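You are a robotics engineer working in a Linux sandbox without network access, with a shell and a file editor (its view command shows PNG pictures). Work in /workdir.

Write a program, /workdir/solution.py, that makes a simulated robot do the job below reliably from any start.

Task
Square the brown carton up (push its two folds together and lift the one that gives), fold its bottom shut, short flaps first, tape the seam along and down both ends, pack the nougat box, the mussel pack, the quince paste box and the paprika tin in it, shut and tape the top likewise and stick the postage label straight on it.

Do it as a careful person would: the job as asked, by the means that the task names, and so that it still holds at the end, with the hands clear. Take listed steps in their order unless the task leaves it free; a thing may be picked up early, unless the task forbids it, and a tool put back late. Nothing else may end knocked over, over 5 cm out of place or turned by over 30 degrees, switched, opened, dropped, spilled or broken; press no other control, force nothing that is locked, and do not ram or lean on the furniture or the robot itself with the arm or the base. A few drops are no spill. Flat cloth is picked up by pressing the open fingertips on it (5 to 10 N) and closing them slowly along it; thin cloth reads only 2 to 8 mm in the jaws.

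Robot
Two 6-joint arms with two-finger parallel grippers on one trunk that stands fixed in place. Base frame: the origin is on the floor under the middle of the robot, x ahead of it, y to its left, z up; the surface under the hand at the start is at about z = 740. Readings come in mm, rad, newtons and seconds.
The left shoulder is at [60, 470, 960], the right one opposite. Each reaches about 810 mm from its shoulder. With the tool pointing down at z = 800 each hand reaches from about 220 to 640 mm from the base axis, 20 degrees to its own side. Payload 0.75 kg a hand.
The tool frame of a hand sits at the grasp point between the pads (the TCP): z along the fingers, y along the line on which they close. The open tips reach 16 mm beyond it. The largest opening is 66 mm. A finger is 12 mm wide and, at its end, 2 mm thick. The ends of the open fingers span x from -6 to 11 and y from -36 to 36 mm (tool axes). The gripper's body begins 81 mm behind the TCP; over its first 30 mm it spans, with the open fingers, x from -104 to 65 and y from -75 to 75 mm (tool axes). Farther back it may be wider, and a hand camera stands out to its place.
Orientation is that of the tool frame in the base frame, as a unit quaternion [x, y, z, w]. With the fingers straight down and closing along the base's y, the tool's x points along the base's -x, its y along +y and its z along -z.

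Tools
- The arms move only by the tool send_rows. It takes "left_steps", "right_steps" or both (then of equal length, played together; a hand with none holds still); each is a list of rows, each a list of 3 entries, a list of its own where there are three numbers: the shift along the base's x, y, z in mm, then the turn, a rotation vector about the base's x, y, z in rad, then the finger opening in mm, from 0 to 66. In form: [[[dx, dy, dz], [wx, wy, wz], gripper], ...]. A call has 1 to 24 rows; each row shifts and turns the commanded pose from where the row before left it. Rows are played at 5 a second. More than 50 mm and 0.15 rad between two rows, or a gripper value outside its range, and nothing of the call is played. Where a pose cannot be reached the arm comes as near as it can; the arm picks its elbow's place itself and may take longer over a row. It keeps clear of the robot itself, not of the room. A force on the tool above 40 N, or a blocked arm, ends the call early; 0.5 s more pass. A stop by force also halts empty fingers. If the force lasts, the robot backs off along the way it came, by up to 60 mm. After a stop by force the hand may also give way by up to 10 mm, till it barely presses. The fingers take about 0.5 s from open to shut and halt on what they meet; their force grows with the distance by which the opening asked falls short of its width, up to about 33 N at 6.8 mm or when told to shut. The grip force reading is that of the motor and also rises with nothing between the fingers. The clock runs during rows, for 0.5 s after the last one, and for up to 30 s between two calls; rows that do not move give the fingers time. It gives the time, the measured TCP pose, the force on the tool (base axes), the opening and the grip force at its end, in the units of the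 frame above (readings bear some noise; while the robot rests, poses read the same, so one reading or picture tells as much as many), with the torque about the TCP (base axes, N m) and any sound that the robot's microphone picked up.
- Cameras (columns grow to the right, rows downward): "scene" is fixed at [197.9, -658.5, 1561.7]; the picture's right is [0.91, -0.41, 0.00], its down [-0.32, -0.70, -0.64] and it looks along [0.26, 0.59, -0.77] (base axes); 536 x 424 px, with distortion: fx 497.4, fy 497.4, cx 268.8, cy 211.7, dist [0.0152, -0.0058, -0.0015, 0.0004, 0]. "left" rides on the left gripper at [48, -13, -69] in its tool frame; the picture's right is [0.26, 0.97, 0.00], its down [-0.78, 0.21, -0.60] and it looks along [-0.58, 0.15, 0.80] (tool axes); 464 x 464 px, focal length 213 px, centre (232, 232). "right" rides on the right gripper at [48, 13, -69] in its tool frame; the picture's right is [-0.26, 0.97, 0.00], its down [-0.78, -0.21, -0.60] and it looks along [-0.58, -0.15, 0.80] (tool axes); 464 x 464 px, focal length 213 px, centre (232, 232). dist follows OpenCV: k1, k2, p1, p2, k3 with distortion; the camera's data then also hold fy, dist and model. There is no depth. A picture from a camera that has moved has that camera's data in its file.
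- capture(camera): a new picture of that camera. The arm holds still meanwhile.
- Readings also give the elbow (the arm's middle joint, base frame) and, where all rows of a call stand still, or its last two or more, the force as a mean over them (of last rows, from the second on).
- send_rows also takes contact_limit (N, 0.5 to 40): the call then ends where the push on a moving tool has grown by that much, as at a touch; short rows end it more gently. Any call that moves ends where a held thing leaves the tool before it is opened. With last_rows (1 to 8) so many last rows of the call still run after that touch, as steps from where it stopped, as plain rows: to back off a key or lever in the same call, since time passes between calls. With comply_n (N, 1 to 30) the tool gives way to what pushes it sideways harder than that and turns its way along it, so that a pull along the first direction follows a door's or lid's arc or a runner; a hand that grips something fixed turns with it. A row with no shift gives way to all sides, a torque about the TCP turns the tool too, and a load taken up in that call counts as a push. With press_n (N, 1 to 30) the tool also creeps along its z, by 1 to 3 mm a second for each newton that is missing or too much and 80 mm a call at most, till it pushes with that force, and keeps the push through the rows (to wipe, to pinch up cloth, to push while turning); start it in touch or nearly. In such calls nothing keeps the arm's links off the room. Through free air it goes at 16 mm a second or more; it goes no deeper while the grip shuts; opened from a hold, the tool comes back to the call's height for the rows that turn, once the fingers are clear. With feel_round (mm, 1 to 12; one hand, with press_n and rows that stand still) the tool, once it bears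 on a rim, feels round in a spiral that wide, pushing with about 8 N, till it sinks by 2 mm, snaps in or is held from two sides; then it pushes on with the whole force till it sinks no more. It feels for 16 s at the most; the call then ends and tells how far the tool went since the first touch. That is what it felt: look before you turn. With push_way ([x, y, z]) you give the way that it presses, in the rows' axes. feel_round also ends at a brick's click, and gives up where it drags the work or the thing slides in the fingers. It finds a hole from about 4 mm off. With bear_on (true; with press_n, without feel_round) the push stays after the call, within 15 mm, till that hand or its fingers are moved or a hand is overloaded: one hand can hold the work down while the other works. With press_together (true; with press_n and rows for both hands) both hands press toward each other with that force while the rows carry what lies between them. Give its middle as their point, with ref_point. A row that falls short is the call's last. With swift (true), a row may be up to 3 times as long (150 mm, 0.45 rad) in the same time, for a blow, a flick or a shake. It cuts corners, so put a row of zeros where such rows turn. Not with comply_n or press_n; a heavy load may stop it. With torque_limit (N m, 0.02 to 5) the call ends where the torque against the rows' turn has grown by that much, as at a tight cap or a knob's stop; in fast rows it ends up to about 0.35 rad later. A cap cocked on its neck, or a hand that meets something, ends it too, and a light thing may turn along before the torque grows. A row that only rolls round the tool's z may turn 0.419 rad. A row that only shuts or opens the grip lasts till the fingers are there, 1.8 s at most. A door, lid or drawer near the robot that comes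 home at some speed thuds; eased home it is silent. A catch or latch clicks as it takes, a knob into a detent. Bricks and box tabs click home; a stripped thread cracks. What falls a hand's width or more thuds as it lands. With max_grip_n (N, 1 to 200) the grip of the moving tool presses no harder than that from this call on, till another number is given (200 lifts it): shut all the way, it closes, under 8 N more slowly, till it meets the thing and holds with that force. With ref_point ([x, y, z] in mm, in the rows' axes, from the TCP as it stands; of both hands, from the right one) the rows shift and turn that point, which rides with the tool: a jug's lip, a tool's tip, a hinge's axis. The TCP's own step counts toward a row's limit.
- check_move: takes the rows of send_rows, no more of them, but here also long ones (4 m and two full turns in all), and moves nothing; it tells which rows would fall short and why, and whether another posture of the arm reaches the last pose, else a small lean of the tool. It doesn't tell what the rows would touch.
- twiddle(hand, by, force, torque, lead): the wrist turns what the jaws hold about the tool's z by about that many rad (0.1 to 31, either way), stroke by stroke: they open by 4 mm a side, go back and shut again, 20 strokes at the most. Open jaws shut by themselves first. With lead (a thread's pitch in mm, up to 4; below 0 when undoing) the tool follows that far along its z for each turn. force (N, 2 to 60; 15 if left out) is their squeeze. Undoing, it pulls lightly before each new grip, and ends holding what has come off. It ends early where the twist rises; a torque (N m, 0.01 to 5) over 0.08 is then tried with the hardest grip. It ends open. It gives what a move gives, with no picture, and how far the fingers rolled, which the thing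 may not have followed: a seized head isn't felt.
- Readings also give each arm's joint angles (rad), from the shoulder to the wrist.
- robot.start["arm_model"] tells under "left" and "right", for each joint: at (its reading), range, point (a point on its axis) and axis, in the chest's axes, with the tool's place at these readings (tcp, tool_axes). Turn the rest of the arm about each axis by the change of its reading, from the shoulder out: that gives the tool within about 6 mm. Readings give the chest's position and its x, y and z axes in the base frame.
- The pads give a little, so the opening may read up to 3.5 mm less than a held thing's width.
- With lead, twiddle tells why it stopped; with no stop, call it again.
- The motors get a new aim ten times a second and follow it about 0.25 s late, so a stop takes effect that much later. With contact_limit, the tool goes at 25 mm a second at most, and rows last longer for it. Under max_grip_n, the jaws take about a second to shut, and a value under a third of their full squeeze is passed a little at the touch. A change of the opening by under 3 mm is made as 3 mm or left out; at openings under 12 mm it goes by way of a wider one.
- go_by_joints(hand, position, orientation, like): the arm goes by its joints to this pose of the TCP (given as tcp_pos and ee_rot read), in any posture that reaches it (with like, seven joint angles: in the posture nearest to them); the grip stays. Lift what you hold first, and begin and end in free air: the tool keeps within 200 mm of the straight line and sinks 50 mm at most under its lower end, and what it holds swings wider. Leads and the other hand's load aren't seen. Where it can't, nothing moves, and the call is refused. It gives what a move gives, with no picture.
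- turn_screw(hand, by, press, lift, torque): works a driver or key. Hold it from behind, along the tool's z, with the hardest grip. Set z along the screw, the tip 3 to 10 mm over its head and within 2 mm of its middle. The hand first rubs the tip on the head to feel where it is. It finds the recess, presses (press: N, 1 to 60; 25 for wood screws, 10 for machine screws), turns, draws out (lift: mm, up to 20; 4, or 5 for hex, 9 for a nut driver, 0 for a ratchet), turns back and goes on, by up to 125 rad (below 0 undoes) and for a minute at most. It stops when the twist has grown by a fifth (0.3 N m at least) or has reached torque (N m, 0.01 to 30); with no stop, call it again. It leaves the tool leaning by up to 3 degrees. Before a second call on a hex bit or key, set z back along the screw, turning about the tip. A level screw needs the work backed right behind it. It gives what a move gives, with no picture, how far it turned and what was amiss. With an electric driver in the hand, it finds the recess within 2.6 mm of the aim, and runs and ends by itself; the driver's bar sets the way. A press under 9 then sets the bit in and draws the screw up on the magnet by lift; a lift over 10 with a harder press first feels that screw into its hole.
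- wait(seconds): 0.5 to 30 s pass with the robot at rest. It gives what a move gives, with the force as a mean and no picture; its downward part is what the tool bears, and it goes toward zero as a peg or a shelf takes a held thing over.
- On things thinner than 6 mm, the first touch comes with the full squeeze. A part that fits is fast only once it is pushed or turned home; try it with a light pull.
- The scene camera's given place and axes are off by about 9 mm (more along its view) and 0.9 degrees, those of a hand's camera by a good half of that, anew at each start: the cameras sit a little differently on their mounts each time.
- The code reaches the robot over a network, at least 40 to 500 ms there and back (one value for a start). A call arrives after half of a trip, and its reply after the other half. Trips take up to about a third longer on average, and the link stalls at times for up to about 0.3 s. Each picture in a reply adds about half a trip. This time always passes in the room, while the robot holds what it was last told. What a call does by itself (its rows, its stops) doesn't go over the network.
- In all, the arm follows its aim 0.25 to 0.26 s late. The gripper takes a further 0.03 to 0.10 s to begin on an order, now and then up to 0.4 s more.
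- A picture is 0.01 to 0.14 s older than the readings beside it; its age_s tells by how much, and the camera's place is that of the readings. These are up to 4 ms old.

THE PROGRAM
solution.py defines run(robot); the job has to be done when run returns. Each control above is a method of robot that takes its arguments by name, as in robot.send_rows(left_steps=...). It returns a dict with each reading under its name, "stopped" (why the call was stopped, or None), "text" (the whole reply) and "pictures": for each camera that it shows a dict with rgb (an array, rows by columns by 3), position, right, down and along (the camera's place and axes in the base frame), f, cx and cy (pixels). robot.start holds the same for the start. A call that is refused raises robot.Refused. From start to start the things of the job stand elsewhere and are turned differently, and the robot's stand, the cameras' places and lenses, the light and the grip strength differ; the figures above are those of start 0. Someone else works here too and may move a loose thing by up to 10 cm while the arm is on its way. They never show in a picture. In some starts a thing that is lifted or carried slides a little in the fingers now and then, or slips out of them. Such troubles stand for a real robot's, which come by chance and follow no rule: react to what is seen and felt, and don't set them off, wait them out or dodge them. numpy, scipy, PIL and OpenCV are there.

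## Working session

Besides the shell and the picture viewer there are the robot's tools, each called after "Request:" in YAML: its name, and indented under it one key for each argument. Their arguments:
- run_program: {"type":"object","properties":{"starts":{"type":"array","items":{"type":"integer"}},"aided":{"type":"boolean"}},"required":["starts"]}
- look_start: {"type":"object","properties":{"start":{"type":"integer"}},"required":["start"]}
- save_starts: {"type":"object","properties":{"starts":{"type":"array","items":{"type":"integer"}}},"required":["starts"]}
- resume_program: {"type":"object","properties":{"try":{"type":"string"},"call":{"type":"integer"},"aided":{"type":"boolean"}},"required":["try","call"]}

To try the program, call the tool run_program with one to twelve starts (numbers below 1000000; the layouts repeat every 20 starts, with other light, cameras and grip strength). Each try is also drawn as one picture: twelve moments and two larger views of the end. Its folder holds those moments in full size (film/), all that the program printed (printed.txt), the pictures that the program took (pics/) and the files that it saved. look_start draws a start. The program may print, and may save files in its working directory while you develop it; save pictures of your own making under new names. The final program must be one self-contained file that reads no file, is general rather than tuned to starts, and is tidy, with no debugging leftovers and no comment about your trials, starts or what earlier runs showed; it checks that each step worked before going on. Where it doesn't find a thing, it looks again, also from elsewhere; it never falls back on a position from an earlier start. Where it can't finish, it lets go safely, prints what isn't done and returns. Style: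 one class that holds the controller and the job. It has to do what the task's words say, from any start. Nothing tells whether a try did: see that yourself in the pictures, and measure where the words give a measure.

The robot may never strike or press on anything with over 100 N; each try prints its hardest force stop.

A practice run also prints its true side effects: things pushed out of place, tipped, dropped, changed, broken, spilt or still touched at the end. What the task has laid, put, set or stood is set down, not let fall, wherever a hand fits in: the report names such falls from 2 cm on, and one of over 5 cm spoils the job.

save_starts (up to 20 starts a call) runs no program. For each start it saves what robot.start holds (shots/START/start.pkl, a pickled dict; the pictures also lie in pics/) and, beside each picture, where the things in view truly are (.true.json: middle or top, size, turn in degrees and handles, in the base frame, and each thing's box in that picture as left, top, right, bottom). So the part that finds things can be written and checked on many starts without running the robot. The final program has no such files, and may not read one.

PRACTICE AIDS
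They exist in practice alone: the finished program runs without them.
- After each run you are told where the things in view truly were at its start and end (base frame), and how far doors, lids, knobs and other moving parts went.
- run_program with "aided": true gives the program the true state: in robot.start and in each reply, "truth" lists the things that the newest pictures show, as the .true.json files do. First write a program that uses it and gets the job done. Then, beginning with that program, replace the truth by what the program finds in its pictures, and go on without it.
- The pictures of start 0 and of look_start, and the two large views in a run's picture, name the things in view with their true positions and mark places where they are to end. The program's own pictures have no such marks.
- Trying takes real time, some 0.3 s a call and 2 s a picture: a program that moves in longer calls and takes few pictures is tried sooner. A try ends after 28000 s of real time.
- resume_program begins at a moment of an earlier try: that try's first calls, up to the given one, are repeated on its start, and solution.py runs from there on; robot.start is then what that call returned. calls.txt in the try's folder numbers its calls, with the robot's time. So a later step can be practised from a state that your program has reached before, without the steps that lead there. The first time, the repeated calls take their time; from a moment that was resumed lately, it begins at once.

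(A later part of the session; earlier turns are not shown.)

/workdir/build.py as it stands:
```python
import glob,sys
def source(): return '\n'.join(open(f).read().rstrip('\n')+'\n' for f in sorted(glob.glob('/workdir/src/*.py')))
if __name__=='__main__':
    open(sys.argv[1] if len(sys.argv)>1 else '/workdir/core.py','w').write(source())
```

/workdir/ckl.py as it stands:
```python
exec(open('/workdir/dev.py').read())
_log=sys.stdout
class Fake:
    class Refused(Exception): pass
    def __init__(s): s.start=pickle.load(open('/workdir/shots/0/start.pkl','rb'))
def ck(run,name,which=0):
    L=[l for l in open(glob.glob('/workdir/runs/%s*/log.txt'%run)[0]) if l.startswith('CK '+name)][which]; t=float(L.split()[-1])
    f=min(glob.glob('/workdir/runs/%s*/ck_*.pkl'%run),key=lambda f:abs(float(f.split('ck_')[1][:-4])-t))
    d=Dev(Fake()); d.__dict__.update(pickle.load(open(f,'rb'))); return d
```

```bash
cd /workdir && wc -l src/*.py && cat src/00_head.py src/10_math.py && cat src/20_motion.py
```

```text
    59 src/00_head.py
   172 src/10_math.py
   115 src/12_vision.py
   131 src/14_match.py
   197 src/15_carton.py
    67 src/16_shapes.py
    98 src/17_fit.py
   375 src/20_motion.py
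   252 src/30_eyes.py
   113 src/35_handling.py
   132 src/40_places.py
   193 src/50_square.py
   310 src/60_shut.py
   196 src/70_pack.py
    74 src/80_label.py
    27 src/90_job.py
  2511 total
"""Squares up a flat carton, shuts and tapes its bottom, packs it, seals it and labels it.

Lengths are in mm and poses are true poses in the base frame: the joint readings plus
offsets that the program finds from its own pictures.
"""
import itertools
from contextlib import suppress
from types import SimpleNamespace as Record

import cv2
import numpy as np
from scipy.sparse.csgraph import dijkstra
from scipy.spatial.transform import Rotation

X, Y, Z = np.eye(3)
SIDE = {"left": -1.0, "right": 1.0}
OTHER = {"left": "right", "right": "left"}
CAMERAS = ("left", "right", "scene")
TABLE = 740.0

# The arms.
LOW = np.array([-3.054, -1.815, 0.035, -3.054, -1.832, -3.054])
HIGH = np.array([3.054, 1.221, 3.106, 3.054, 2.199, 3.054])
UPPER_ARM, ELBOW_BEND, FOREARM, HAND = np.hypot(300, 60), np.arctan2(60, 300), 300.0, 199.7
STIFFNESS = np.array([200.0, 300.0, 300.0, 100.0, 100.0, 30.0])
JOINT_COST = np.array([1.5, 1.5, 1.2, 0.6, 0.7, 0.5])
TIP = np.array([0.0, 0.0, 16.0])
OPEN = 66.0
ANCHOR = 24.0  # the force with which one hand holds the carton down while the other tapes it

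# The first look round: where each hand's camera goes, the spot of the table it looks at, and its roll.
SURVEY = {"left": [(350, 0, 1000, 450, 200, 0), (300, 400, 1050, 400, 150, -30), (300, 0, 1000, 400, -200, -30),
                   (330, 100, 1120, 560, 0, 0), (380, 50, 1000, 400, -150, 150), (350, 50, 1000, 400, 200, 150),
                   (380, 220, 1120, 450, 100, 120), (500, 350, 1000, 450, 200, 30), (250, 100, 1000, 450, 200, 90),
                   (330, 250, 1150, 480, 150, 0)],
          "right": [(350, 0, 1000, 450, -200, 0), (400, -150, 1000, 500, 50, 30), (350, -100, 1000, 400, 100, 150),
                    (350, -150, 1000, 500, 0, -120), (250, -350, 1000, 450, -450, 120),
                    (500, -400, 1050, 400, -200, -90), (480, -300, 1000, 400, -500, -90),
                    (250, -600, 1050, 450, -500, 30), (330, -450, 1130, 500, -400, -60), (330, -200, 1130, 520, -200, 0)]}

# The carton: its inner size, its flaps and its board. Walls go front, right, back, left; ends go bottom, top.
LENGTH, WIDTH, FLAP, BOARD = 210.0, 145.0, 73.0, 3.7
FRONT, RIGHT, BACK, LEFT = range(4)
BOTTOM, TOP = range(2)
HINGE = (48.5, 45.0, 48.5, 45.0)
HALF_LONG, HALF_WIDE = LENGTH / 2 + BOARD, WIDTH / 2 + BOARD
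LIKELY, SURE = 0.26, 0.33  # how well its edges show where the carton is taken to be

# The other things: sizes, and the tones (with their spread) that they show against white.
GOODS = {"nougat box": ((135, 52, 22), "cream"), "mussel pack": ((100, 56, 28), "blue"),
         "quince paste box": ((70, 50, 36), "yellow"), "paprika tin": ((48, 38, 66), "red")}
SLOTS = {"nougat box": (-63, 0), "mussel pack": (65, 0), "quince paste box": (0, 28), "paprika tin": (0, -40)}
LABEL, FEEDER, TRAY = (114, 76), (118, 120, 75), 8.0
GUN_GRIP, GUN_WIDTH, ROLLER = np.array([-52.0, -18.0, -9.0]), 21.7, np.array([141.5, -50.5, 0.0])
COLOURS = {"wood": ((-0.37, 0.25, 0.33), (0.4, 0.06, 0.08)), "card": ((-0.24, 0.16, 0.32), (0.4, 0.04, 0.07)),
           "white": ((0.1, 0, 0), (0.3, 0.04, 0.05)), "cream": ((0, 0.055, 0.11), (0.4, 0.055, 0.065)),
           "blue": ((-0.65, -0.43, -0.4), (0.6, 0.25, 0.22)), "yellow": ((-0.1, 0.11, 1.1), (0.5, 0.12, 0.45)),
           "red": ((-0.8, 0.98, 0.28), (0.6, 0.33, 0.35)), "orange": ((-0.5, 0.37, 0.72), (0.5, 0.12, 0.25)),
           "slate": ((-0.85, -0.05, -0.09), (0.4, 0.07, 0.09))}

def vec(*values):
    return np.array(values, float)


def norm(v):
    return np.linalg.norm(v, axis=-1)


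def unit(v):
    v = np.asarray(v, float)
    return v / norm(v)[..., None]


def wrap(angle, period=2 * np.pi):
    return (angle + period / 2) % period - period / 2


def turn(rotvec):
    rotvec = np.asarray(rotvec, float)
    return Rotation.from_rotvec(rotvec.reshape(-1, 3)).as_matrix().reshape(rotvec.shape + (3,))


def spin(axis, degrees):
    return turn(np.radians(degrees)[..., None] * unit(axis))


def rotvec(rot):
    return Rotation.from_matrix(rot.reshape(-1, 3, 3)).as_rotvec().reshape(rot.shape[:-1])


def heading(v):
    return np.degrees(np.arctan2(v[1], v[0]))


def frame(z, x=None, y=None):
    """The rotation with this z axis and its x (or y) axis as near as can be to the one given."""
    z = unit(z)
    x = np.cross(y, z) if x is None else np.asarray(x, float)
    x = unit(x - z * (x * z).sum(-1, keepdims=True))
    return np.stack([x, np.cross(z, x), z + 0 * x], -1)


def about(axis, angle):
    """Rotations about a coordinate axis (0, 1 or 2), for an array of angles in rad."""
    rot = np.zeros(np.shape(angle) + (3, 3))
    i, j = (axis + 1) % 3, (axis + 2) % 3
    rot[..., axis, axis] = 1
    rot[..., i, i] = rot[..., j, j] = np.cos(angle)
    rot[..., j, i] = np.sin(angle)
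    rot[..., i, j] = -rot[..., j, i]
    return rot


def shoulder(hand):
    return vec(60, -470 * SIDE[hand], 960)


def links(hand, q):
    """Elbow, wrist, TCP and tool rotation for joint angles q (any number of them at once)."""
    s = SIDE[hand]
    base = about(2, s * q[..., 0])
    elbow = shoulder(hand) + UPPER_ARM * (base @ about(1, q[..., 1] + ELBOW_BEND))[..., 2]
    fore = base @ about(1, q[..., 1] + q[..., 2])
    wrist = elbow + FOREARM * fore[..., 2]
    rot = fore @ about(2, s * q[..., 3]) @ about(1, q[..., 4]) @ about(2, s * q[..., 5])
    return elbow, wrist, wrist + HAND * rot[..., 2], rot


def forward(hand, q):
    return links(hand, q)[2:]


def inverse(hand, pos, rot, flipped=False):
    """Joint angles for tool poses, NaN where the pose is too far."""
    s = SIDE[hand]
    w = pos - HAND * rot[..., 2] - shoulder(hand)
    cos = ((w * w).sum(-1) - UPPER_ARM ** 2 - FOREARM ** 2) / (2 * UPPER_ARM * FOREARM)
    bend = np.arccos(np.clip(cos, -1, 1))
    q1 = np.arctan2(w[..., 1], w[..., 0])
    q2 = (np.arctan2(np.hypot(w[..., 0], w[..., 1]), w[..., 2]) - ELBOW_BEND
          - np.arctan2(FOREARM * np.sin(bend), UPPER_ARM + FOREARM * np.cos(bend)))
    q3 = bend + ELBOW_BEND
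    m = np.swapaxes(about(2, q1) @ about(1, q2 + q3), -1, -2) @ rot
    q4 = wrap(s * np.arctan2(m[..., 1, 2], m[..., 0, 2]) + np.pi * flipped)
    q5 = np.arccos(np.clip(m[..., 2, 2], -1, 1)) * (-1 if flipped else 1)
    q6 = wrap(s * np.arctan2(m[..., 2, 1], -m[..., 2, 0]) + np.pi * flipped)
    q = np.stack([s * q1, q2, q3, q4, q5, q6], -1)
    return np.where(np.abs(cos)[..., None] <= 1, q, np.nan)


def joint_drag(hand, q):
    """How far each joint sags under the arm's weight, and how far its friction makes it trail (rad)."""
    elbow, wrist, _, rot = links(hand, q)
    lever = 0.35 * elbow + 0.65 * wrist + 32 * rot[:, 2] - shoulder(hand)
    weight = np.hypot(lever[0], lever[1]) / 400
    return vec(0, 26 * weight, 4, 0, 1, 0) / 1000, vec(3.6, 7.5 + 13 * weight, 7.2, 3.6, 4.5, 4.3) / 1000


def joint_give(hand, q, force, point):
    """How far the joints give when a point of the tool (in its own frame) pushes with a force."""
    pos, rot = forward(hand, np.vstack([q, q + 1e-5 * np.eye(6)]))
    places = pos + rot @ point
    return (places[1:] - places[0]) @ force / 1e-2 / STIFFNESS


def between(start, end, count):
    """Poses after start up to end, in count even steps."""
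    part = np.arange(1, count + 1)[:, None] / count
    swing = rotvec(end[1] @ start[1].T)
    return start[0] + part * (end[0] - start[0]), turn(part * swing) @ start[1]


def stacked(path):
    """Turns a list of waypoints, each with the poses of all options, into poses [option, waypoint]."""
    return [np.stack(column, 1) for column in zip(*path)]


def box(centre, size, rot=None, corner=0.0):
    """A box whose edges along its z are rounded by corner."""
    return Record(centre=np.array(centre, float), half=np.array(size, float) / 2,
                  rot=np.eye(3) if rot is None else rot, corner=corner)


def box_distance(b, points):
    def outside(s, t):
        return np.hypot(np.maximum(s, 0), np.maximum(t, 0)) + np.minimum(np.maximum(s, t), 0)

    d = np.abs((points - b.centre) @ b.rot) - b.half
    return outside(outside(d[..., 0] + b.corner, d[..., 1] + b.corner) - b.corner, d[..., 2])


def gun_boxes(pos, rot):
    """The tape gun's roll, handle and head; its x points from the handle to the roller."""
    parts = {"gun roll": ((35, 9, 0), (108, 108, 58), 54), "gun handle": ((-87, -18, -3), (134, 24, 34), 0),
             "gun head": ((112, -30, 0), (84, 66, 58), 20)}
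    return {name: box(pos + rot @ vec(*at), size, rot, corner) for name, (at, size, corner) in parts.items()}


def fill(b, radius):
    """Balls (x, y, z, radius) that roughly fill a box."""
    radius = min(radius, max(b.half.min(), 5.0))
    spans = np.maximum(b.half - radius, 0)
    axes = [np.linspace(-s, s, int(np.ceil(s / radius * 1.2)) + 1) for s in spans]
    points = np.array(list(itertools.product(*axes))) @ b.rot.T + b.centre
    return np.column_stack([points, np.full(len(points), radius)])


def apart(centres, radii, theirs, their_radii):
    """How far sets of balls stay from one other set."""
    flat = centres.reshape(-1, 3)
    near = ((theirs > flat.min(0) - 140) & (theirs < flat.max(0) + 140)).all(-1)
    theirs = theirs[near]
    square = (centres ** 2).sum(-1)[..., None] - 2 * centres @ theirs.T + (theirs ** 2).sum(-1)
    return (np.sqrt(np.maximum(square, 0)) - radii[:, None] - their_radii[near]).min((-1, -2), initial=100)


def hand_balls(hand, opening):
    """Balls that fill the fingers, and balls that fill the rest of the hand, in the tool frame."""
    fingers, body = [], []
    for side in (-1, 1):
        for z in (15, 6, -4, -15, -27, -40):
            radius, half = 1 + (16 - z) * 0.197, 5 + (16 - z) * 0.41
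            fingers += [(x * (half - radius), side * (opening / 2 + radius), z, radius) for x in (-1, 0, 1)]
        body += [(x, side * (opening / 2 + 12), -64, 14) for x in (-9, 9)]
        body += [(-95, side * 15, -107, 10), (-95, side * 15, -133, 10)]
    body += [(x, y, -91, 12) for x in (-24, 14) for y in np.linspace(-64, 64, 7)]
    body += [(x, 13 * SIDE[hand], -84, 16) for x in (34, 51)]
    body += [(x, 0, -120, 25) for x in (-45, -78)]
    body += [(0, 0, z, 35) for z in (-120, -155, -190, -220)]
    return np.array(fingers, float), np.array(body, float)


class Packer:
    """The arms' controller, the eyes and the job."""

    def __init__(self, robot):
        self.robot = robot
        self.now = robot.start
        self.rng = np.random.default_rng(0)
        self.offset = {h: np.zeros(6) for h in SIDE}
        self.grip = {h: OPEN for h in SIDE}
        self.load = {h: np.zeros((0, 4)) for h in SIDE}
        self.point = {h: TIP for h in SIDE}
        self.aim, self.slip, self.trim, self.push, self.sent = {}, {}, {}, {}, {}
        for hand in SIDE:
            self.restart(hand)
        self.table, self.table_edge = TABLE, 0.0
        self.world = {"stand": box((0, 0, 730), (350, 1400, 200))}
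        self.errors = {camera: np.zeros(12) for camera in CAMERAS}
        self.mount, self.white, self.things, self.held, self.homes = {}, {}, {}, {}, {}
        self.troubles = RuntimeError, robot.Refused
        self.carton, self.doubted, self.taped, self.sealed = None, None, set(), set()
        self.passed, self.parked, self.inside = set(), set(), {}
        self.heard, self.daring, self.firmer = "", 0, 0

    # ------------------------------------------------------------------ readings

    def call(self, name, **arguments):
        reply = getattr(self.robot, name)(**arguments)
        if "t" in reply:
            self.now = reply
            self.heard += str(reply.get("heard", ""))
        return reply

    def reading(self, hand):
        """The joint angles as read, freed of their noise by the steadier reading of the tool's pose."""
        rough = np.delete(np.array(self.now[hand + "_joint angles"], float), 2)
        fine = inverse(hand, *self.read_pose(hand), rough[4] < 0)
        return fine if np.abs(fine - rough).max() < 0.02 else rough

    def read_pose(self, hand):
        return (np.array(self.now[hand + "_tcp_pos"], float),
                Rotation.from_quat(self.now[hand + "_ee_rot"]).as_matrix())

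    def joints(self, hand):
        return self.reading(hand) + self.offset[hand]

    def pose(self, hand):
        """Where the tool is."""
        return forward(hand, self.joints(hand))

    def goal(self, hand):
        """Where the tool was last told to be."""
        return forward(hand, self.aim[hand] + self.offset[hand])

    def tip(self, hand):
        """Where the point that the hand works with is."""
        pos, rot = self.pose(hand)
        return pos + rot @ self.point[hand]

    def gap(self, hand):
        return self.now[hand + "_finger_gap"]

    def pushing(self):
        return tuple(hand for hand in SIDE if self.push[hand].any())

    def restart(self, hand):
        """Takes the arm to be told to stay where it is, as it is after a stop."""
        self.aim[hand] = self.reading(hand)
        self.slip[hand], self.trim[hand], self.push[hand] = np.zeros(6), np.zeros(6), np.zeros(3)
        self.sent[hand] = forward(hand, self.aim[hand] - joint_drag(hand, self.aim[hand])[0])

    # ------------------------------------------------------------------ moving

    def command(self, hand, q):
        """Aims at true joint angles q and gives the angles to command for them."""
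        aim = q - self.offset[hand]
        step = aim - self.aim[hand]
        sag, friction = joint_drag(hand, aim)
        self.slip[hand] = np.clip(self.slip[hand] + step / 0.001, -1, 1)
        self.trim[hand] = self.trim[hand] * np.exp(-np.abs(step) / 0.25)
        self.aim[hand] = aim
        give = joint_give(hand, q, self.push[hand], self.point[hand]) if self.push[hand].any() else 0
        return aim - sag + self.slip[hand] * friction + self.trim[hand] + give

    def follow(self, paths, grips=None, pushes=None, **options):
        """Plays joint paths (one row each entry) of one or both hands.

        On the way, the force that a hand pushes with changes evenly to the one in pushes, and stays.
        """
        self.grip.update(grips or {})
        rows = {hand: [] for hand in paths}
        count = max(map(len, paths.values()))
        for i in range(count):
            for hand, force in (pushes or {}).items():
                self.push[hand] = self.push[hand] + (force - self.push[hand]) / (count - i)
            poses = {h: forward(h, self.command(h, path[min(i, len(path) - 1)])) for h, path in paths.items()}
            size = max(max(norm(pos - self.sent[h][0]) / 49, norm(rotvec(rot @ self.sent[h][1].T)) / 0.147)
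                       for h, (pos, rot) in poses.items())
< truncated lines 348-354 >
...s[hand]), 24):
            reply = self.call("send_rows", **{h + "_steps": r[first:first + 24] for h, r in rows.items()}, **options)
            short = [h for h in paths if any(key.startswith(h + " hand out of reach") for key in reply)]
            if reply["stopped"] or short:
                for hand in SIDE if reply["stopped"] else paths:
                    self.restart(hand)
                raise RuntimeError(reply["stopped"] or f"the {short[0]} hand fell short")

    def solve(self, hand, pos, rot):
        """The joint path for a row of tool poses, in the wrist's present posture."""
        path = inverse(hand, np.asarray(pos, float), rot, self.aim[hand][4] + self.offset[hand][4] < 0)
        if np.isnan(path).any():
            raise RuntimeError(f"the {hand} hand cannot reach")
        return path

    def glide(self, ways, step=25.0, **options):
        """Moves hands in step with each other along straight lines through their lists of poses."""
        last, paths = {hand: self.goal(hand) for hand in ways}, {hand: [] for hand in ways}
        for poses in zip(*ways.values()):
            poses = dict(zip(ways, poses))
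            count = max(max(norm(pos - last[h][0]) / step, norm(rotvec(rot @ last[h][1].T)) / 0.1, 1)
                        for h, (pos, rot) in poses.items())
            for hand, pose in poses.items():
                paths[hand] += list(self.solve(hand, *between(last[hand], pose, int(np.ceil(count - 1e-6)))))
            last = poses
        self.follow(paths, **options)

    def trace(self, strokes, marks, step=25.0, **options):
        """Moves hands through some waypoints of their strokes."""
        self.glide({s.hand: [(s.pos[j], s.rot[j]) for j in marks] for s in strokes}, step, **options)

    def shift(self, hand, *moves, step=25.0, **options):
        pos, rot = self.goal(hand)
        self.glide({hand: [(pos + move, rot) for move in np.cumsum(moves, 0)]}, step, **options)

    def press(self, pushes, rows=4):
        """Changes the forces that hands push with where they are."""
        self.follow({h: [self.aim[h] + self.offset[h]] * rows for h in pushes}, pushes=pushes)

    def set_grip(self, hand, opening, rows=3, **options):
        self.follow({hand: [self.aim[hand] + self.offset[hand]] * rows}, {hand: opening}, **options)

    def settle(self, *hands, tolerance=2.0):
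        """Nudges hands in free air until they stand where they were told to."""
        for _ in range(3):
            paths = {}
            for hand in hands:
                if norm(self.pose(hand)[0] - self.goal(hand)[0]) > tolerance:
                    error = self.reading(hand) - self.aim[hand]
                    error = np.where(np.abs(error) > vec(1.5, 1.5, 2, 4, 4, 6) / 1000, np.clip(error, -0.04, 0.04), 0)
                    way = np.where(error == 0, self.slip[hand], -np.sign(error))
                    # A joint that must turn back is led short, so that it does not overshoot.
                    short = 0.2 * (way - self.slip[hand]) * joint_drag(hand, self.aim[hand])[1]
                    self.trim[hand], self.slip[hand] = self.trim[hand] - error - short, way
                    paths[hand] = [self.aim[hand] + self.offset[hand]] * 2
            if not paths:
                return
            self.follow(paths)

    def held_up(self):
        """How far each hand stays above where it was told to be."""
        return vec(*(self.pose(hand)[0][2] - self.goal(hand)[0][2] for hand in SIDE))

    def sink(self, hands, by, **options):
        self.glide({hand: [(self.goal(hand)[0] - by * Z, self.goal(hand)[1])] for hand in hands}, 4, **options)

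    def touch_down(self):
        """Lowers each hand little by little until it rests on the table."""
        free = self.held_up()
        for _ in range(7):
            free = np.minimum(free, self.held_up())
            aloft = list(itertools.compress(SIDE, self.held_up() - free < 3.5))
            if aloft:
                self.sink(aloft, 2.5)

    # ------------------------------------------------------------------ planning

    def balls(self, hand, q, opening=None):
        """Centres and radii of balls that fill the arm, and how many of them (the first) may touch things."""
        fingers, body = hand_balls(hand, self.grip[hand] if opening is None else opening)
        local = np.vstack([self.load[hand], fingers, body])
        elbow, wrist, pos, rot = links(hand, q)
        part = np.linspace(0, 0.85, 6)[:, None]
        centres = np.concatenate([pos[..., None, :] + local[:, :3] @ np.swapaxes(rot, -1, -2),
                                  elbow[..., None, :] + part * (wrist - elbow)[..., None, :]], -2)
        return centres, np.r_[local[:, 3], np.full(6, 38.0)], len(local) - len(body)

    def clearance(self, hand, q, opening=None, touch=(), ignore=(), other=None):
        """How far the arm stays from everything at each of the joint vectors q.

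        The fingers and what they hold may meet the things named in touch. The other arm is taken
        to stand at the joint angles other, or where it is.
        """
        centres, radii, soft = self.balls(hand, q, opening)
        lowest, highest = centres.reshape(-1, 3).min(0) - 100, centres.reshape(-1, 3).max(0) + 100
        room = np.full(q.shape[:-1], 60.0)
        for name, b in self.world.items():
            span = np.abs(b.rot) @ b.half
            if name.startswith(tuple(ignore)) or (b.centre + span < lowest).any() or (b.centre - span > highest).any():
                continue
            first = soft if name.startswith(tuple(touch)) else 0
            room = np.minimum(room, (box_distance(b, centres[..., first:, :]) - radii[first:]).min(-1))
        if "arm" not in ignore:
            theirs, their_radii, _ = self.balls(OTHER[hand], self.joints(OTHER[hand]) if other is None else other)
            room = np.minimum(room, apart(centres, radii, theirs, their_radii) - 10)
        return room

    def choose(self, hand, pos, rot, cost=0.0, want=20.0, least=3.0, leap=(), opening=OPEN, touch=(), ignore=(),
               beside=None):
        """Picks the best of several strokes, given as poses [option, waypoint].

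        Gives a record with the option's index, its poses, its joint angles and its strain (lower is
        better). From the waypoints in leap, the arm will travel to the next by any way. Meanwhile,
        the other hand may go through the stroke beside.
        """
        pos, rot = np.broadcast_arrays(np.asarray(pos, float)[..., None], rot)
        pos, count, least = pos[..., 0], len(pos), least - self.daring
        q = np.concatenate([inverse(hand, pos, rot, flipped) for flipped in (False, True)])
        read = q - self.offset[hand]
        slack = np.minimum(read - LOW, HIGH - read).min((-1, -2))
        slack = np.minimum(slack, q[..., 2].min(-1) - ELBOW_BEND - 0.38)
        slack = np.minimum(slack, np.abs(read[..., 4]).min(-1) - 0.15)
        steps = np.abs(np.diff(q, axis=1))
        jump = np.delete(steps, list(leap), 1).max((-1, -2), initial=0)
        way_there = 0.3 * np.abs(q[:, 0] - self.joints(hand)) @ JOINT_COST
        score = (np.tile(cost + np.zeros(count), 2) + 10 * np.maximum(0.3 - slack, 0) + way_there
                 + 0.3 * steps[:, list(leap)].sum(1) @ JOINT_COST)
        order = [i for i in np.argsort(score) if slack[i] > 0.05 and jump[i] < 1.2 and score[i] < np.inf][:1200]
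        best = None
        for first in range(0, len(order), 24):
            some = np.array(order[first:first + 24])
            if best and score[some[0]] > best.score:
                break
            room = self.clearance(hand, q[some], opening, touch, ignore + ("arm",)).min(-1)
            if beside and room.max() > least:
                mine, theirs = self.balls(hand, q[some], opening), self.balls(beside.hand, beside.q, beside.opening)
                for j in range(0, len(beside.q), len(beside.q) // 6 + 1):
                    room = np.minimum(room, apart(mine[0][:, j], mine[1], theirs[0][j], theirs[1]) - 5)
            total = np.where(room > least, score[some] + 0.4 * np.maximum(want - room, 0), np.inf)
            k = np.argmin(total)
            if total[k] < (best.score if best else np.inf):
                index = some[k] % count
                best = Record(hand=hand, index=index, q=q[some[k]], pos=pos[index].copy(), rot=rot[index],
                              score=total[k], strain=total[k] - way_there[some[k]], opening=opening)
        if not best:
            raise RuntimeError(f"the {hand} hand cannot get there")
        return best

    def route(self, hand, start, end, margin=25.0, **contact):
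        """Joint waypoints from start to end that keep clear of everything, by a margin if they can."""
        ends = np.array([start, end])
        end_points = forward(hand, ends)[0]
        end_room = np.minimum(self.clearance(hand, ends, **contact), 0.8 * margin) - 3

        def clear(q):
            away = norm(forward(hand, q)[0][:, None] - end_points) + 60 * norm((q[:, None] - ends)[..., 3:])
            return self.clearance(hand, q, **contact) > np.minimum(end_room + margin * away / 125, margin).min(-1)

        def passable(a, b):
            return clear(np.linspace(a, b, int(np.abs(b - a) @ JOINT_COST / 0.07) + 3)).all()

        if passable(start, end):
            return [end]
        nodes = [start, end]
        for q in ends:
            pos, rot = forward(hand, q)
            ways = [Z, -rot[:, 2], unit(Z - rot[:, 2] + 1e-6), unit(shoulder(hand) + 400 * Z - pos)]
            lifted = pos + np.array([way * far for way in ways for far in (40, 90, 160, 250)])
            nodes += list(inverse(hand, lifted, np.broadcast_to(rot, (len(lifted), 3, 3)), q[4] < 0))
        nodes = np.array([q for q in nodes if not np.isnan(q).any()])
        for spread in (0.15, 0.3, 0.5):
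            a, b = (nodes[self.rng.integers(len(nodes), size=90)] for _ in range(2))
            mixed = a + self.rng.random((90, 1)) * (b - a) + self.rng.normal(0, spread, (90, 6))
            mixed[:, 1] -= self.rng.random(90) * 2 * spread
            extra = np.vstack([nodes[2:], mixed])
            read = extra - self.offset[hand]
            extra = extra[((read > LOW + 0.08) & (read < HIGH - 0.08)).all(-1) & (extra[:, 2] > 0.4)]
            nodes = np.vstack([ends, extra[clear(extra)]])
            length = norm((nodes[:, None] - nodes) * JOINT_COST) + 0.15
            length[0, 1] = length[1, 0] = np.inf
            passed = set()
            for _ in range(150):
                far, before = dijkstra(length + 0.15 * length ** 2, indices=1, return_predecessors=True)
                if np.isinf(far[0]):
                    break
                chain = [0]
                while chain[-1] != 1:
                    chain.append(before[chain[-1]])
                for i, j in zip(chain, chain[1:]):
                    if (i, j) not in passed and not passable(nodes[i], nodes[j]):
                        length[i, j] = length[j, i] = np.inf
                        break
                    passed.add((i, j))
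                else:
                    return list(nodes[chain[1:]])
        if margin > 8:
            return self.route(hand, start, end, margin / 2, **contact)
        raise RuntimeError(f"no clear way for the {hand} arm")

    def by_joints(self, hand, q, depth=0):
        """One straight move in joint space, for where rows would meet the wrist's singularity."""
        before = self.aim[hand], self.slip[hand], self.trim[hand]
        command = self.command(hand, q)
        pos, rot = forward(hand, command)
        try:
            reply = self.call("go_by_joints", hand=hand, position=pos.tolist(), like=np.insert(command, 2, 0).tolist(),
                              orientation=Rotation.from_matrix(rot).as_quat().tolist())
        except self.robot.Refused as refusal:
            self.aim[hand], self.slip[hand], self.trim[hand] = before
            if depth == 3:
                raise RuntimeError(str(refusal)) from refusal
            middle = (self.aim[hand] + self.offset[hand] + q) / 2
            if abs(middle[4]) < 0.15:
                middle[4] = np.copysign(0.15, middle[4])
            self.by_joints(hand, middle, depth + 1)
            self.by_joints(hand, q, depth + 1)
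            return
        self.sent[hand] = pos, rot
        if reply["stopped"]:
            for h in SIDE:
                self.restart(h)
            raise RuntimeError(reply["stopped"])

    def pass_through(self, hand, waypoints, grips, pace):
        last, path = self.aim[hand] + self.offset[hand], []
        for q in waypoints:
            wrist = vec(last[4], q[4]) - self.offset[hand][4]
            if wrist[0] * wrist[1] < 0 or np.abs(wrist).min() < 0.14:
                if path:
                    self.follow({hand: path}, grips)
                self.by_joints(hand, q)
                path = []
            else:
                pos, rot = forward(hand, np.linspace(last, q, 11))
                rows = max(norm(np.diff(pos, axis=0)).max() * 10 / 45, np.abs(q - last).max() / 0.16,
                           norm(rotvec(rot[1:] @ np.swapaxes(rot[:-1], 1, 2))).max() * 10 / 0.135)
                path += list(np.linspace(last, q, int(rows / pace) + 2)[1:])
            last = q
        self.follow({hand: path + [last]}, grips)
        if np.abs(self.joints(hand) - last).max() > 0.1:
            self.restart(hand)
            raise RuntimeError(f"the {hand} arm did not arrive")

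    def travel(self, hand, end, grip=None, pace=1.0):
        """Takes the arm through free air to the joint angles end."""
        grip = self.grip[hand] if grip is None else grip
        if grip != self.grip[hand] and self.clearance(hand, self.joints(hand), OPEN) < 5:
            self.travel(hand, end, None, pace)
            self.set_grip(hand, grip)
            return
        for tries_left in (2, 1, 0):
            waypoints = self.route(hand, self.aim[hand] + self.offset[hand], end, opening=max(grip, self.grip[hand]))
            try:
                self.pass_through(hand, waypoints, {hand: grip}, pace)
                return
            except RuntimeError:
                if not tries_left or (hand in self.held and self.gap(hand) < 10):
                    raise

    def rest(self, hand):
        self.travel(hand, inverse(hand, vec(280, -520 * SIDE[hand], 1050), frame(-Z, x=-X)))

    def begin(self, *strokes, busy=(), pace=1.0):
        """Takes hands to the starts of their strokes; an arm that is in the way, and not busy, makes room."""
        for stroke in strokes:
            other = OTHER[stroke.hand]
            way = stroke.q if len(strokes) == 1 else stroke.q[:1]
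            if other not in busy and self.clearance(stroke.hand, way, ignore=tuple(self.world)).min() < 25:
                self.rest(other)
            self.travel(stroke.hand, stroke.q[0], None if stroke.hand in self.held else stroke.opening, pace)
            busy += (stroke.hand,)
```

```bash
cd /workdir && cat t18.py && cat dev.py | head -150
```

```text
exec(open('/workdir/ckl.py').read())
import re,collections
out=pickle.load(open(glob.glob('/workdir/runs/112*/probe.pkl')[0],'rb')); d=Packer(Fake()); C=collections.Counter(); B=[]
for h,op,p,R,way,r in out:
    m=re.search(r'row (\d+): ([^;]*); short by ([\d.]+) mm and ([\d.]+)',r); C[(m[1]=='12',m[2]) if m else r[:50]]+=1
    if m and m[1]=='12' and 'body' in m[2]: B.append((h,op,p+float(m[3])*way,R,float(m[3])))
print(C)
def rooms(world):
    d.world=world; res=[]
    for h,op,p,R,s in B:
        q=inverse(h,p,R); res.append((d.clearance(h,q[None],op,ignore=('arm',))[0],h,op,p,R,s,q))
    return res
if __name__=='__main__':
    res=rooms({"stand": box((0, 0, 730), (350, 1400, 200))})
    print(np.percentile([r[0] for r in res],[0,5,25,50,75,90,95,99,100]))
    for r in sorted(res,key=lambda r:-r[0])[::4][:45]: print('%.0f'%r[0],r[1],r[2],I(r[3]),'z',I(r[4][:,2]*10),'wrist',I(links(r[1],r[6])[1]),why(d,r[1],r[6][None],r[2]))
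import sys, glob, pickle, time, traceback, os, copy
sys.path.insert(0,'/workdir')
import build
_src=build.source(); _core='/workdir/v/core_%x.py'%(__import__('zlib').crc32(_src.encode()))
if not os.path.exists(_core): open(_core,'w').write(_src)
exec(compile(_src,_core,'exec'))
np.set_printoptions(suppress=True,precision=2,linewidth=200)
_log=None
def say(*a):
    global _log
    if _log is None: _log=open('log.txt','w')
    print(*a,file=_log,flush=True)
I=lambda v:' '.join('%.0f'%x for x in np.ravel(v))
def carton_truth(truth,old=None):
    T={t['name'].replace('brown carton ',''):t for t in truth}
    ths=[T[n]['now'] if n[0] in 'lr' else 180-T[n]['now'] for n in T if n.endswith(' wall')]
    if not ths and old is None: return None
    th=ths[0] if ths else old.angle; e=vec(np.cos(np.radians(th)),0,np.sin(np.radians(th))); m=vec(e[2],0,-e[0])
    C={'front':-72.5*e-1.85*Z,'back':72.5*e+1.85*Z,'left':-105*X-1.85*m,'right':105*X+1.85*m}
    P,Q=[],[]
    for n,t in T.items():
        w=n.split()
        if n=='brown carton': P.append(C['front']);Q.append(t['centre'])
        elif n.endswith(' wall'): P.append(C[w[0]]);Q.append(t['centre'])
        elif n.endswith(' flap'): P.append(C[w[0]]+Y*(48.5 if w[0] in('front','back') else 45)*(1 if w[1]=='top' else -1));Q.append(t['pivot'])
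    P,Q=np.array(P),np.array(Q,float)
    if len(P)<3: return None
    R=Rotation.align_vectors(Q-Q.mean(0),P-P.mean(0))[0].as_matrix(); c=Q.mean(0)-R@P.mean(0)
    F=np.zeros((2,4)) if old is None else old.flaps.copy(); seen=np.zeros((2,4),bool)
    for n,t in T.items():
        if n.endswith(' flap'): ij=int(n.split()[1]=='top'),'frbl'.index(n[0]); F[ij]=t['now']; seen[ij]=True
    return Record(pos=c,rot=R,angle=th,flaps=F,seen=seen,res=np.abs(P@R.T+c-Q).max())
TN={'label':'postage label','gun':'red tape gun'}
def kstr(k): return 'c %s yaw %.1f up %s th %.0f fl %s | %s'%(I(k.pos),heading(k.rot[:,0]),I(k.rot[2]*100),k.angle,I(k.flaps[0]),I(k.flaps[1]))
def slim(v): return changed(v,tone=None,edges=None,clear=np.packbits(v.clear>0.5))
def fat(v,white):
    v=changed(v,clear=np.unpackbits(v.clear)[:v.rgb.shape[0]*v.rgb.shape[1]].reshape(v.rgb.shape[:2]).astype('f')); v.tone=(tones(v.rgb)-white[v.camera][0])*white[v.camera][1]; v.edges=edge_fields(v); return v
class Dev(Packer):
    verbose=False; depth=0
    def __init__(s,robot):
        s.n=0; s.truth={}; s.fresh=[]; s.T=np.eye(3),np.zeros(3); s.done=[]; s.k=None; s.npic=0
        Packer.__init__(s,robot); st=robot.start
        if st['t']>0:
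            for f in sorted(glob.glob('/workdir/runs/*/ck_%.2f.pkl'%st['t']))[::-1]:
                d=pickle.load(open(f,'rb'))
                if all(np.allclose(d['now'][h+'_tcp_pos'],st[h+'_tcp_pos'],atol=.5) for h in SIDE):
                    d.pop('now'); s.__dict__.update(d); s.sealed=set(s.sealed); s.taped|=s.sealed; s.fix(); say('loaded',f); break
            else: print('NO CHECKPOINT'); raise SystemExit
    def fix(s):
        s.passed=set(s.passed)
        if isinstance(s.inside,list):
            k=s.carton; s.inside={n:box((s.world['carton with '+n].centre-k.pos)@k.rot,2*s.world['carton with '+n].half,k.rot.T@s.world['carton with '+n].rot) for n in s.inside}
    def ck(s,name=''):
        s.call('wait',seconds=.5)
        d={k:v for k,v in s.__dict__.items() if k not in('robot','troubles','verbose','depth','until')}
        pickle.dump(d,open('ck_%.2f.pkl'%s.now['t'],'wb')); say('CK',name,'call',s.n,'t %.0f'%s.now['t'])
    def call(s,name,**kw):
        try: r=Packer.call(s,name,**kw)
        except s.robot.Refused as e: say('  REFUSED',name,e); raise
        s.n+=1
        if name=='capture':
            s.fresh=[t for t in s.fresh if t['t']>s.now['t']-25]+[dict(t,t=s.now['t']) for t in r.get('truth',[])]
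            for t in r.get('truth',[]): s.truth[t['name']]=t
        if r.get('stopped'): say('  [%d] STOPPED'%s.n,r['stopped'][:140])
        for k in r:
            if 'out of reach' in k or ('heard' in k and str(r[k]).replace('rip','').strip(', ')): say('  [%d] !'%s.n,k[:30],r[k])
        return r
    def rep(s,*hs,tag=''):
        out=[]
        for h in hs:
            p,R=s.pose(h); pc,Rc=s.goal(h)
            out.append(f"{h[0]} {I(p)} e {I(p-pc)} F {I(s.now[h+'_force'])}"+(f" gap {s.gap(h)}" if s.grip[h]<66 else ''))
        say(f"    [{s.n}]",tag,' | '.join(out),str(s.now.get('heard','')))
    def follow(s,paths,*a,**k):
        Packer.follow(s,paths,*a,**k)
        if s.verbose and sys._getframe(1).f_code.co_name not in('pass_through','settle'): s.rep(*paths,tag=where())
    def mine(s,p): return s.T[0]@vec(*p)+s.T[1]
    def true_carton(s):
        last=max([t['t'] for t in s.fresh]+[0]); k=carton_truth([t for t in s.fresh if t['t']>=last-12],s.k)
        if k is None: return None
        s.k=k; return changed(k,pos=s.mine(k.pos),rot=s.T[0]@k.rot)
    def state(s,tag=''):
        s.call('capture',camera='scene'); k=s.true_carton(); say('    ',tag,'true',k and kstr(k)); return k
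    def centre(s,n):
        t=s.things[n]; return t.place[:3]+(t.shape.boxes[0].centre if n in GOODS else 0)
    def align(s):
        ns=[n for n in s.things if TN.get(n,n) in s.truth]; k=carton_truth(list(s.truth.values()))
        if not ns: return
        P=np.array([s.truth[TN.get(n,n)]['centre'] for n in ns]+[k.pos]); Q=np.array([s.centre(n) for n in ns]+[s.carton.pos])
        R=Rotation.align_vectors((Q-Q.mean(0))*[1,1,0],(P-P.mean(0))*[1,1,0])[0].as_matrix(); t=Q.mean(0)-R@P.mean(0); t[2]=s.table-TABLE; s.T=R,t
        say('frame: yaw %.1f shift at centre'%heading(R[:,0]),I(s.mine((400,-150,740))-(400,-150,740)),'res',[I(r) for r in P@R.T+t-Q],'edge %.0f'%s.table_edge,[n for n in('leaflet','basin') if n not in s.world])
    def map_table(s,views):
        Packer.map_table(s,views); s.align(); say('offsets',[np.degrees(s.offset[h]) for h in SIDE],kstr(s.carton))
    def match_carton(s,guesses,views,**f):
        t0=time.process_time(); k=Packer.match_carton(s,guesses,views,**f); t=s.true_carton()
        pickle.dump(dict(guesses=guesses,views=[slim(v) for v in views],f=f,white=s.white,true=t,fit=k,table=s.table,world=s.world),open('fit_%04d.pkl'%s.n,'wb'))
        say('   [%d] fit %.2f'%(s.n,k.score),kstr(k),'(%s, %.0f s)'%(''.join(v.camera[0] for v in views),time.process_time()-t0))
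        if t: say('         true   ',kstr(t),' err',I(k.pos-t.pos),'%.1f'%wrap(heading(k.rot[:,0])-heading(t.rot[:,0]),360))
        return k
    def place_flat(s,fit):
        Packer.place_flat(s,fit); t=s.true_carton(); say('   flat e %.2f c %.2f'%(fit.edge,fit.colour),kstr(s.carton),'| true',t and kstr(t))
    def spot(s,n,views,*a):
        old=s.things[n]; r=Packer.spot(s,n,views,*a); t=s.truth.get(TN.get(n,n)); f=refine(s.things[n].shape,s.things[n].place,views,first=3)
        pickle.dump(dict(name=n,thing=old,views=[slim(v) for v in views],white=s.white,true=t and dict(t,mine=s.mine(t['centre'])),table=s.table,world=s.world),open('spot_%04d.pkl'%s.n,'wb'))
        say('   [%d] spot'%s.n,n,'moved',r and '%.1f'%r,'e %.2f c %.2f'%(f.edge,f.colour),I(s.things[n].place),*(['err',I(s.centre(n)-s.mine(t['centre'])),'%.1f'%wrap(s.things[n].place[3]-t['yaw']-heading(s.T[0][:,0]),90),'tilt',t['tilt']] if t else [])); return r
    def move_good(s,n,plan,place): say('   move',n,I(s.things[n].place),'->',I(place)); return Packer.move_good(s,n,plan,place)
    def tape_cover(s):
        r=Packer.tape_cover(s); say('   tape cover',np.array(r)); return r
    def best_place(s,plan,usual,spread):
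        t0=time.process_time(); pl,l=Packer.best_place(s,plan,usual,spread); k=put_at(s.carton,*pl)
        say('  place',I(k.pos[:2]),'%.0f'%wrap(heading(k.rot[:,0]),180),'strain %.1f'%l,'now',I(s.carton.pos[:2]),'%.0f'%wrap(heading(s.carton.rot[:,0]),180),'strain %.1f'%s.strain(plan,s.carton),'(%.0f s)'%(time.process_time()-t0)); return pl,l
    def attempt(s,step,*a):
        name=step.__name__+' '+' '.join(str(x) if not isinstance(x,Record) else I(x.pos[:2]) for x in a)
        s.ck(name)
        if getattr(s,'until',None) and s.until(s,name): raise SystemExit
        def logged(*a):
            try: step(*a)
            except s.troubles as e: s.fails=getattr(s,'fails',0)+1; say('  FAILED',name,':',e,'@',' < '.join('%s:%d'%(f.name,f.lineno) for f in traceback.extract_tb(e.__traceback__)[::-1][:5] if 'core' in f.filename)); raise
        logged.__name__=step.__name__
        return Packer.attempt(s,logged,*a)
    def steps(s):
        def wrapped(n,f):
            def g():
                say('==',n,'t %.0f'%s.now['t'])
                try: f()
                except s.troubles as e: say('GAVE UP',e,'@',' < '.join('%s:%d'%(f.name,f.lineno) for f in traceback.extract_tb(e.__traceback__)[::-1][:6] if 'core' in f.filename)); raise
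                s.done.append(n)
            return g
        return {n:wrapped(n,f) for n,f in Packer.steps(s).items() if n not in s.done}
def where():
    f=sys._getframe(1)
    while f and f.f_code.co_name in('follow','glide','trace','shift','press','set_grip','roll_to','where'): f=f.f_back
    return '%s:%d'%(f.f_code.co_name,f.f_lineno)
def why(d,h,q,opening=None,touch=(),ignore=()):
    c,r,soft=d.balls(h,q,opening); out=[]
    for n,b in d.world.items():
        if n.startswith(tuple(ignore)): continue
        f=soft if n.startswith(tuple(touch)) else 0; D=box_distance(b,c[...,f:,:])-r[f:]; j,m=np.unravel_index(D.argmin(),D.shape)
        p,R=forward(h,q[j]); out.append((D.min(),n,j,I((c[j,m+f]-p)@R)))
    return '; '.join('%s %.0f @%d (%s)'%(n,x,j,l) for x,n,j,l in sorted(out)[:2])
def go(robot,until=None,verbose=True,**kw):
    d=Dev(robot); d.until=until; d.verbose=verbose; d.__dict__.update(kw)
    try: d.work()
    except SystemExit: pass
    except Exception: say(traceback.format_exc()); print(traceback.format_exc()[-300:])
    say('end t %.0f calls %d'%(d.now['t'],d.n)); return d
def choose_dev(s,hand,pos,rot,cost=0.0,want=20.0,least=3.0,leap=(),opening=OPEN,touch=(),ignore=(),beside=None):
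    st=[];f=sys._getframe(1)
    while f and len(st)<8: st.append(f.f_code.co_name); f=f.f_back
    talk=getattr(s,'talk',True) and not set(st)&{'strain','reach_toward','best_spot','peek','easiest'} and st[3:4]!=['pack_good'] or getattr(s,'talk',0)==2
```

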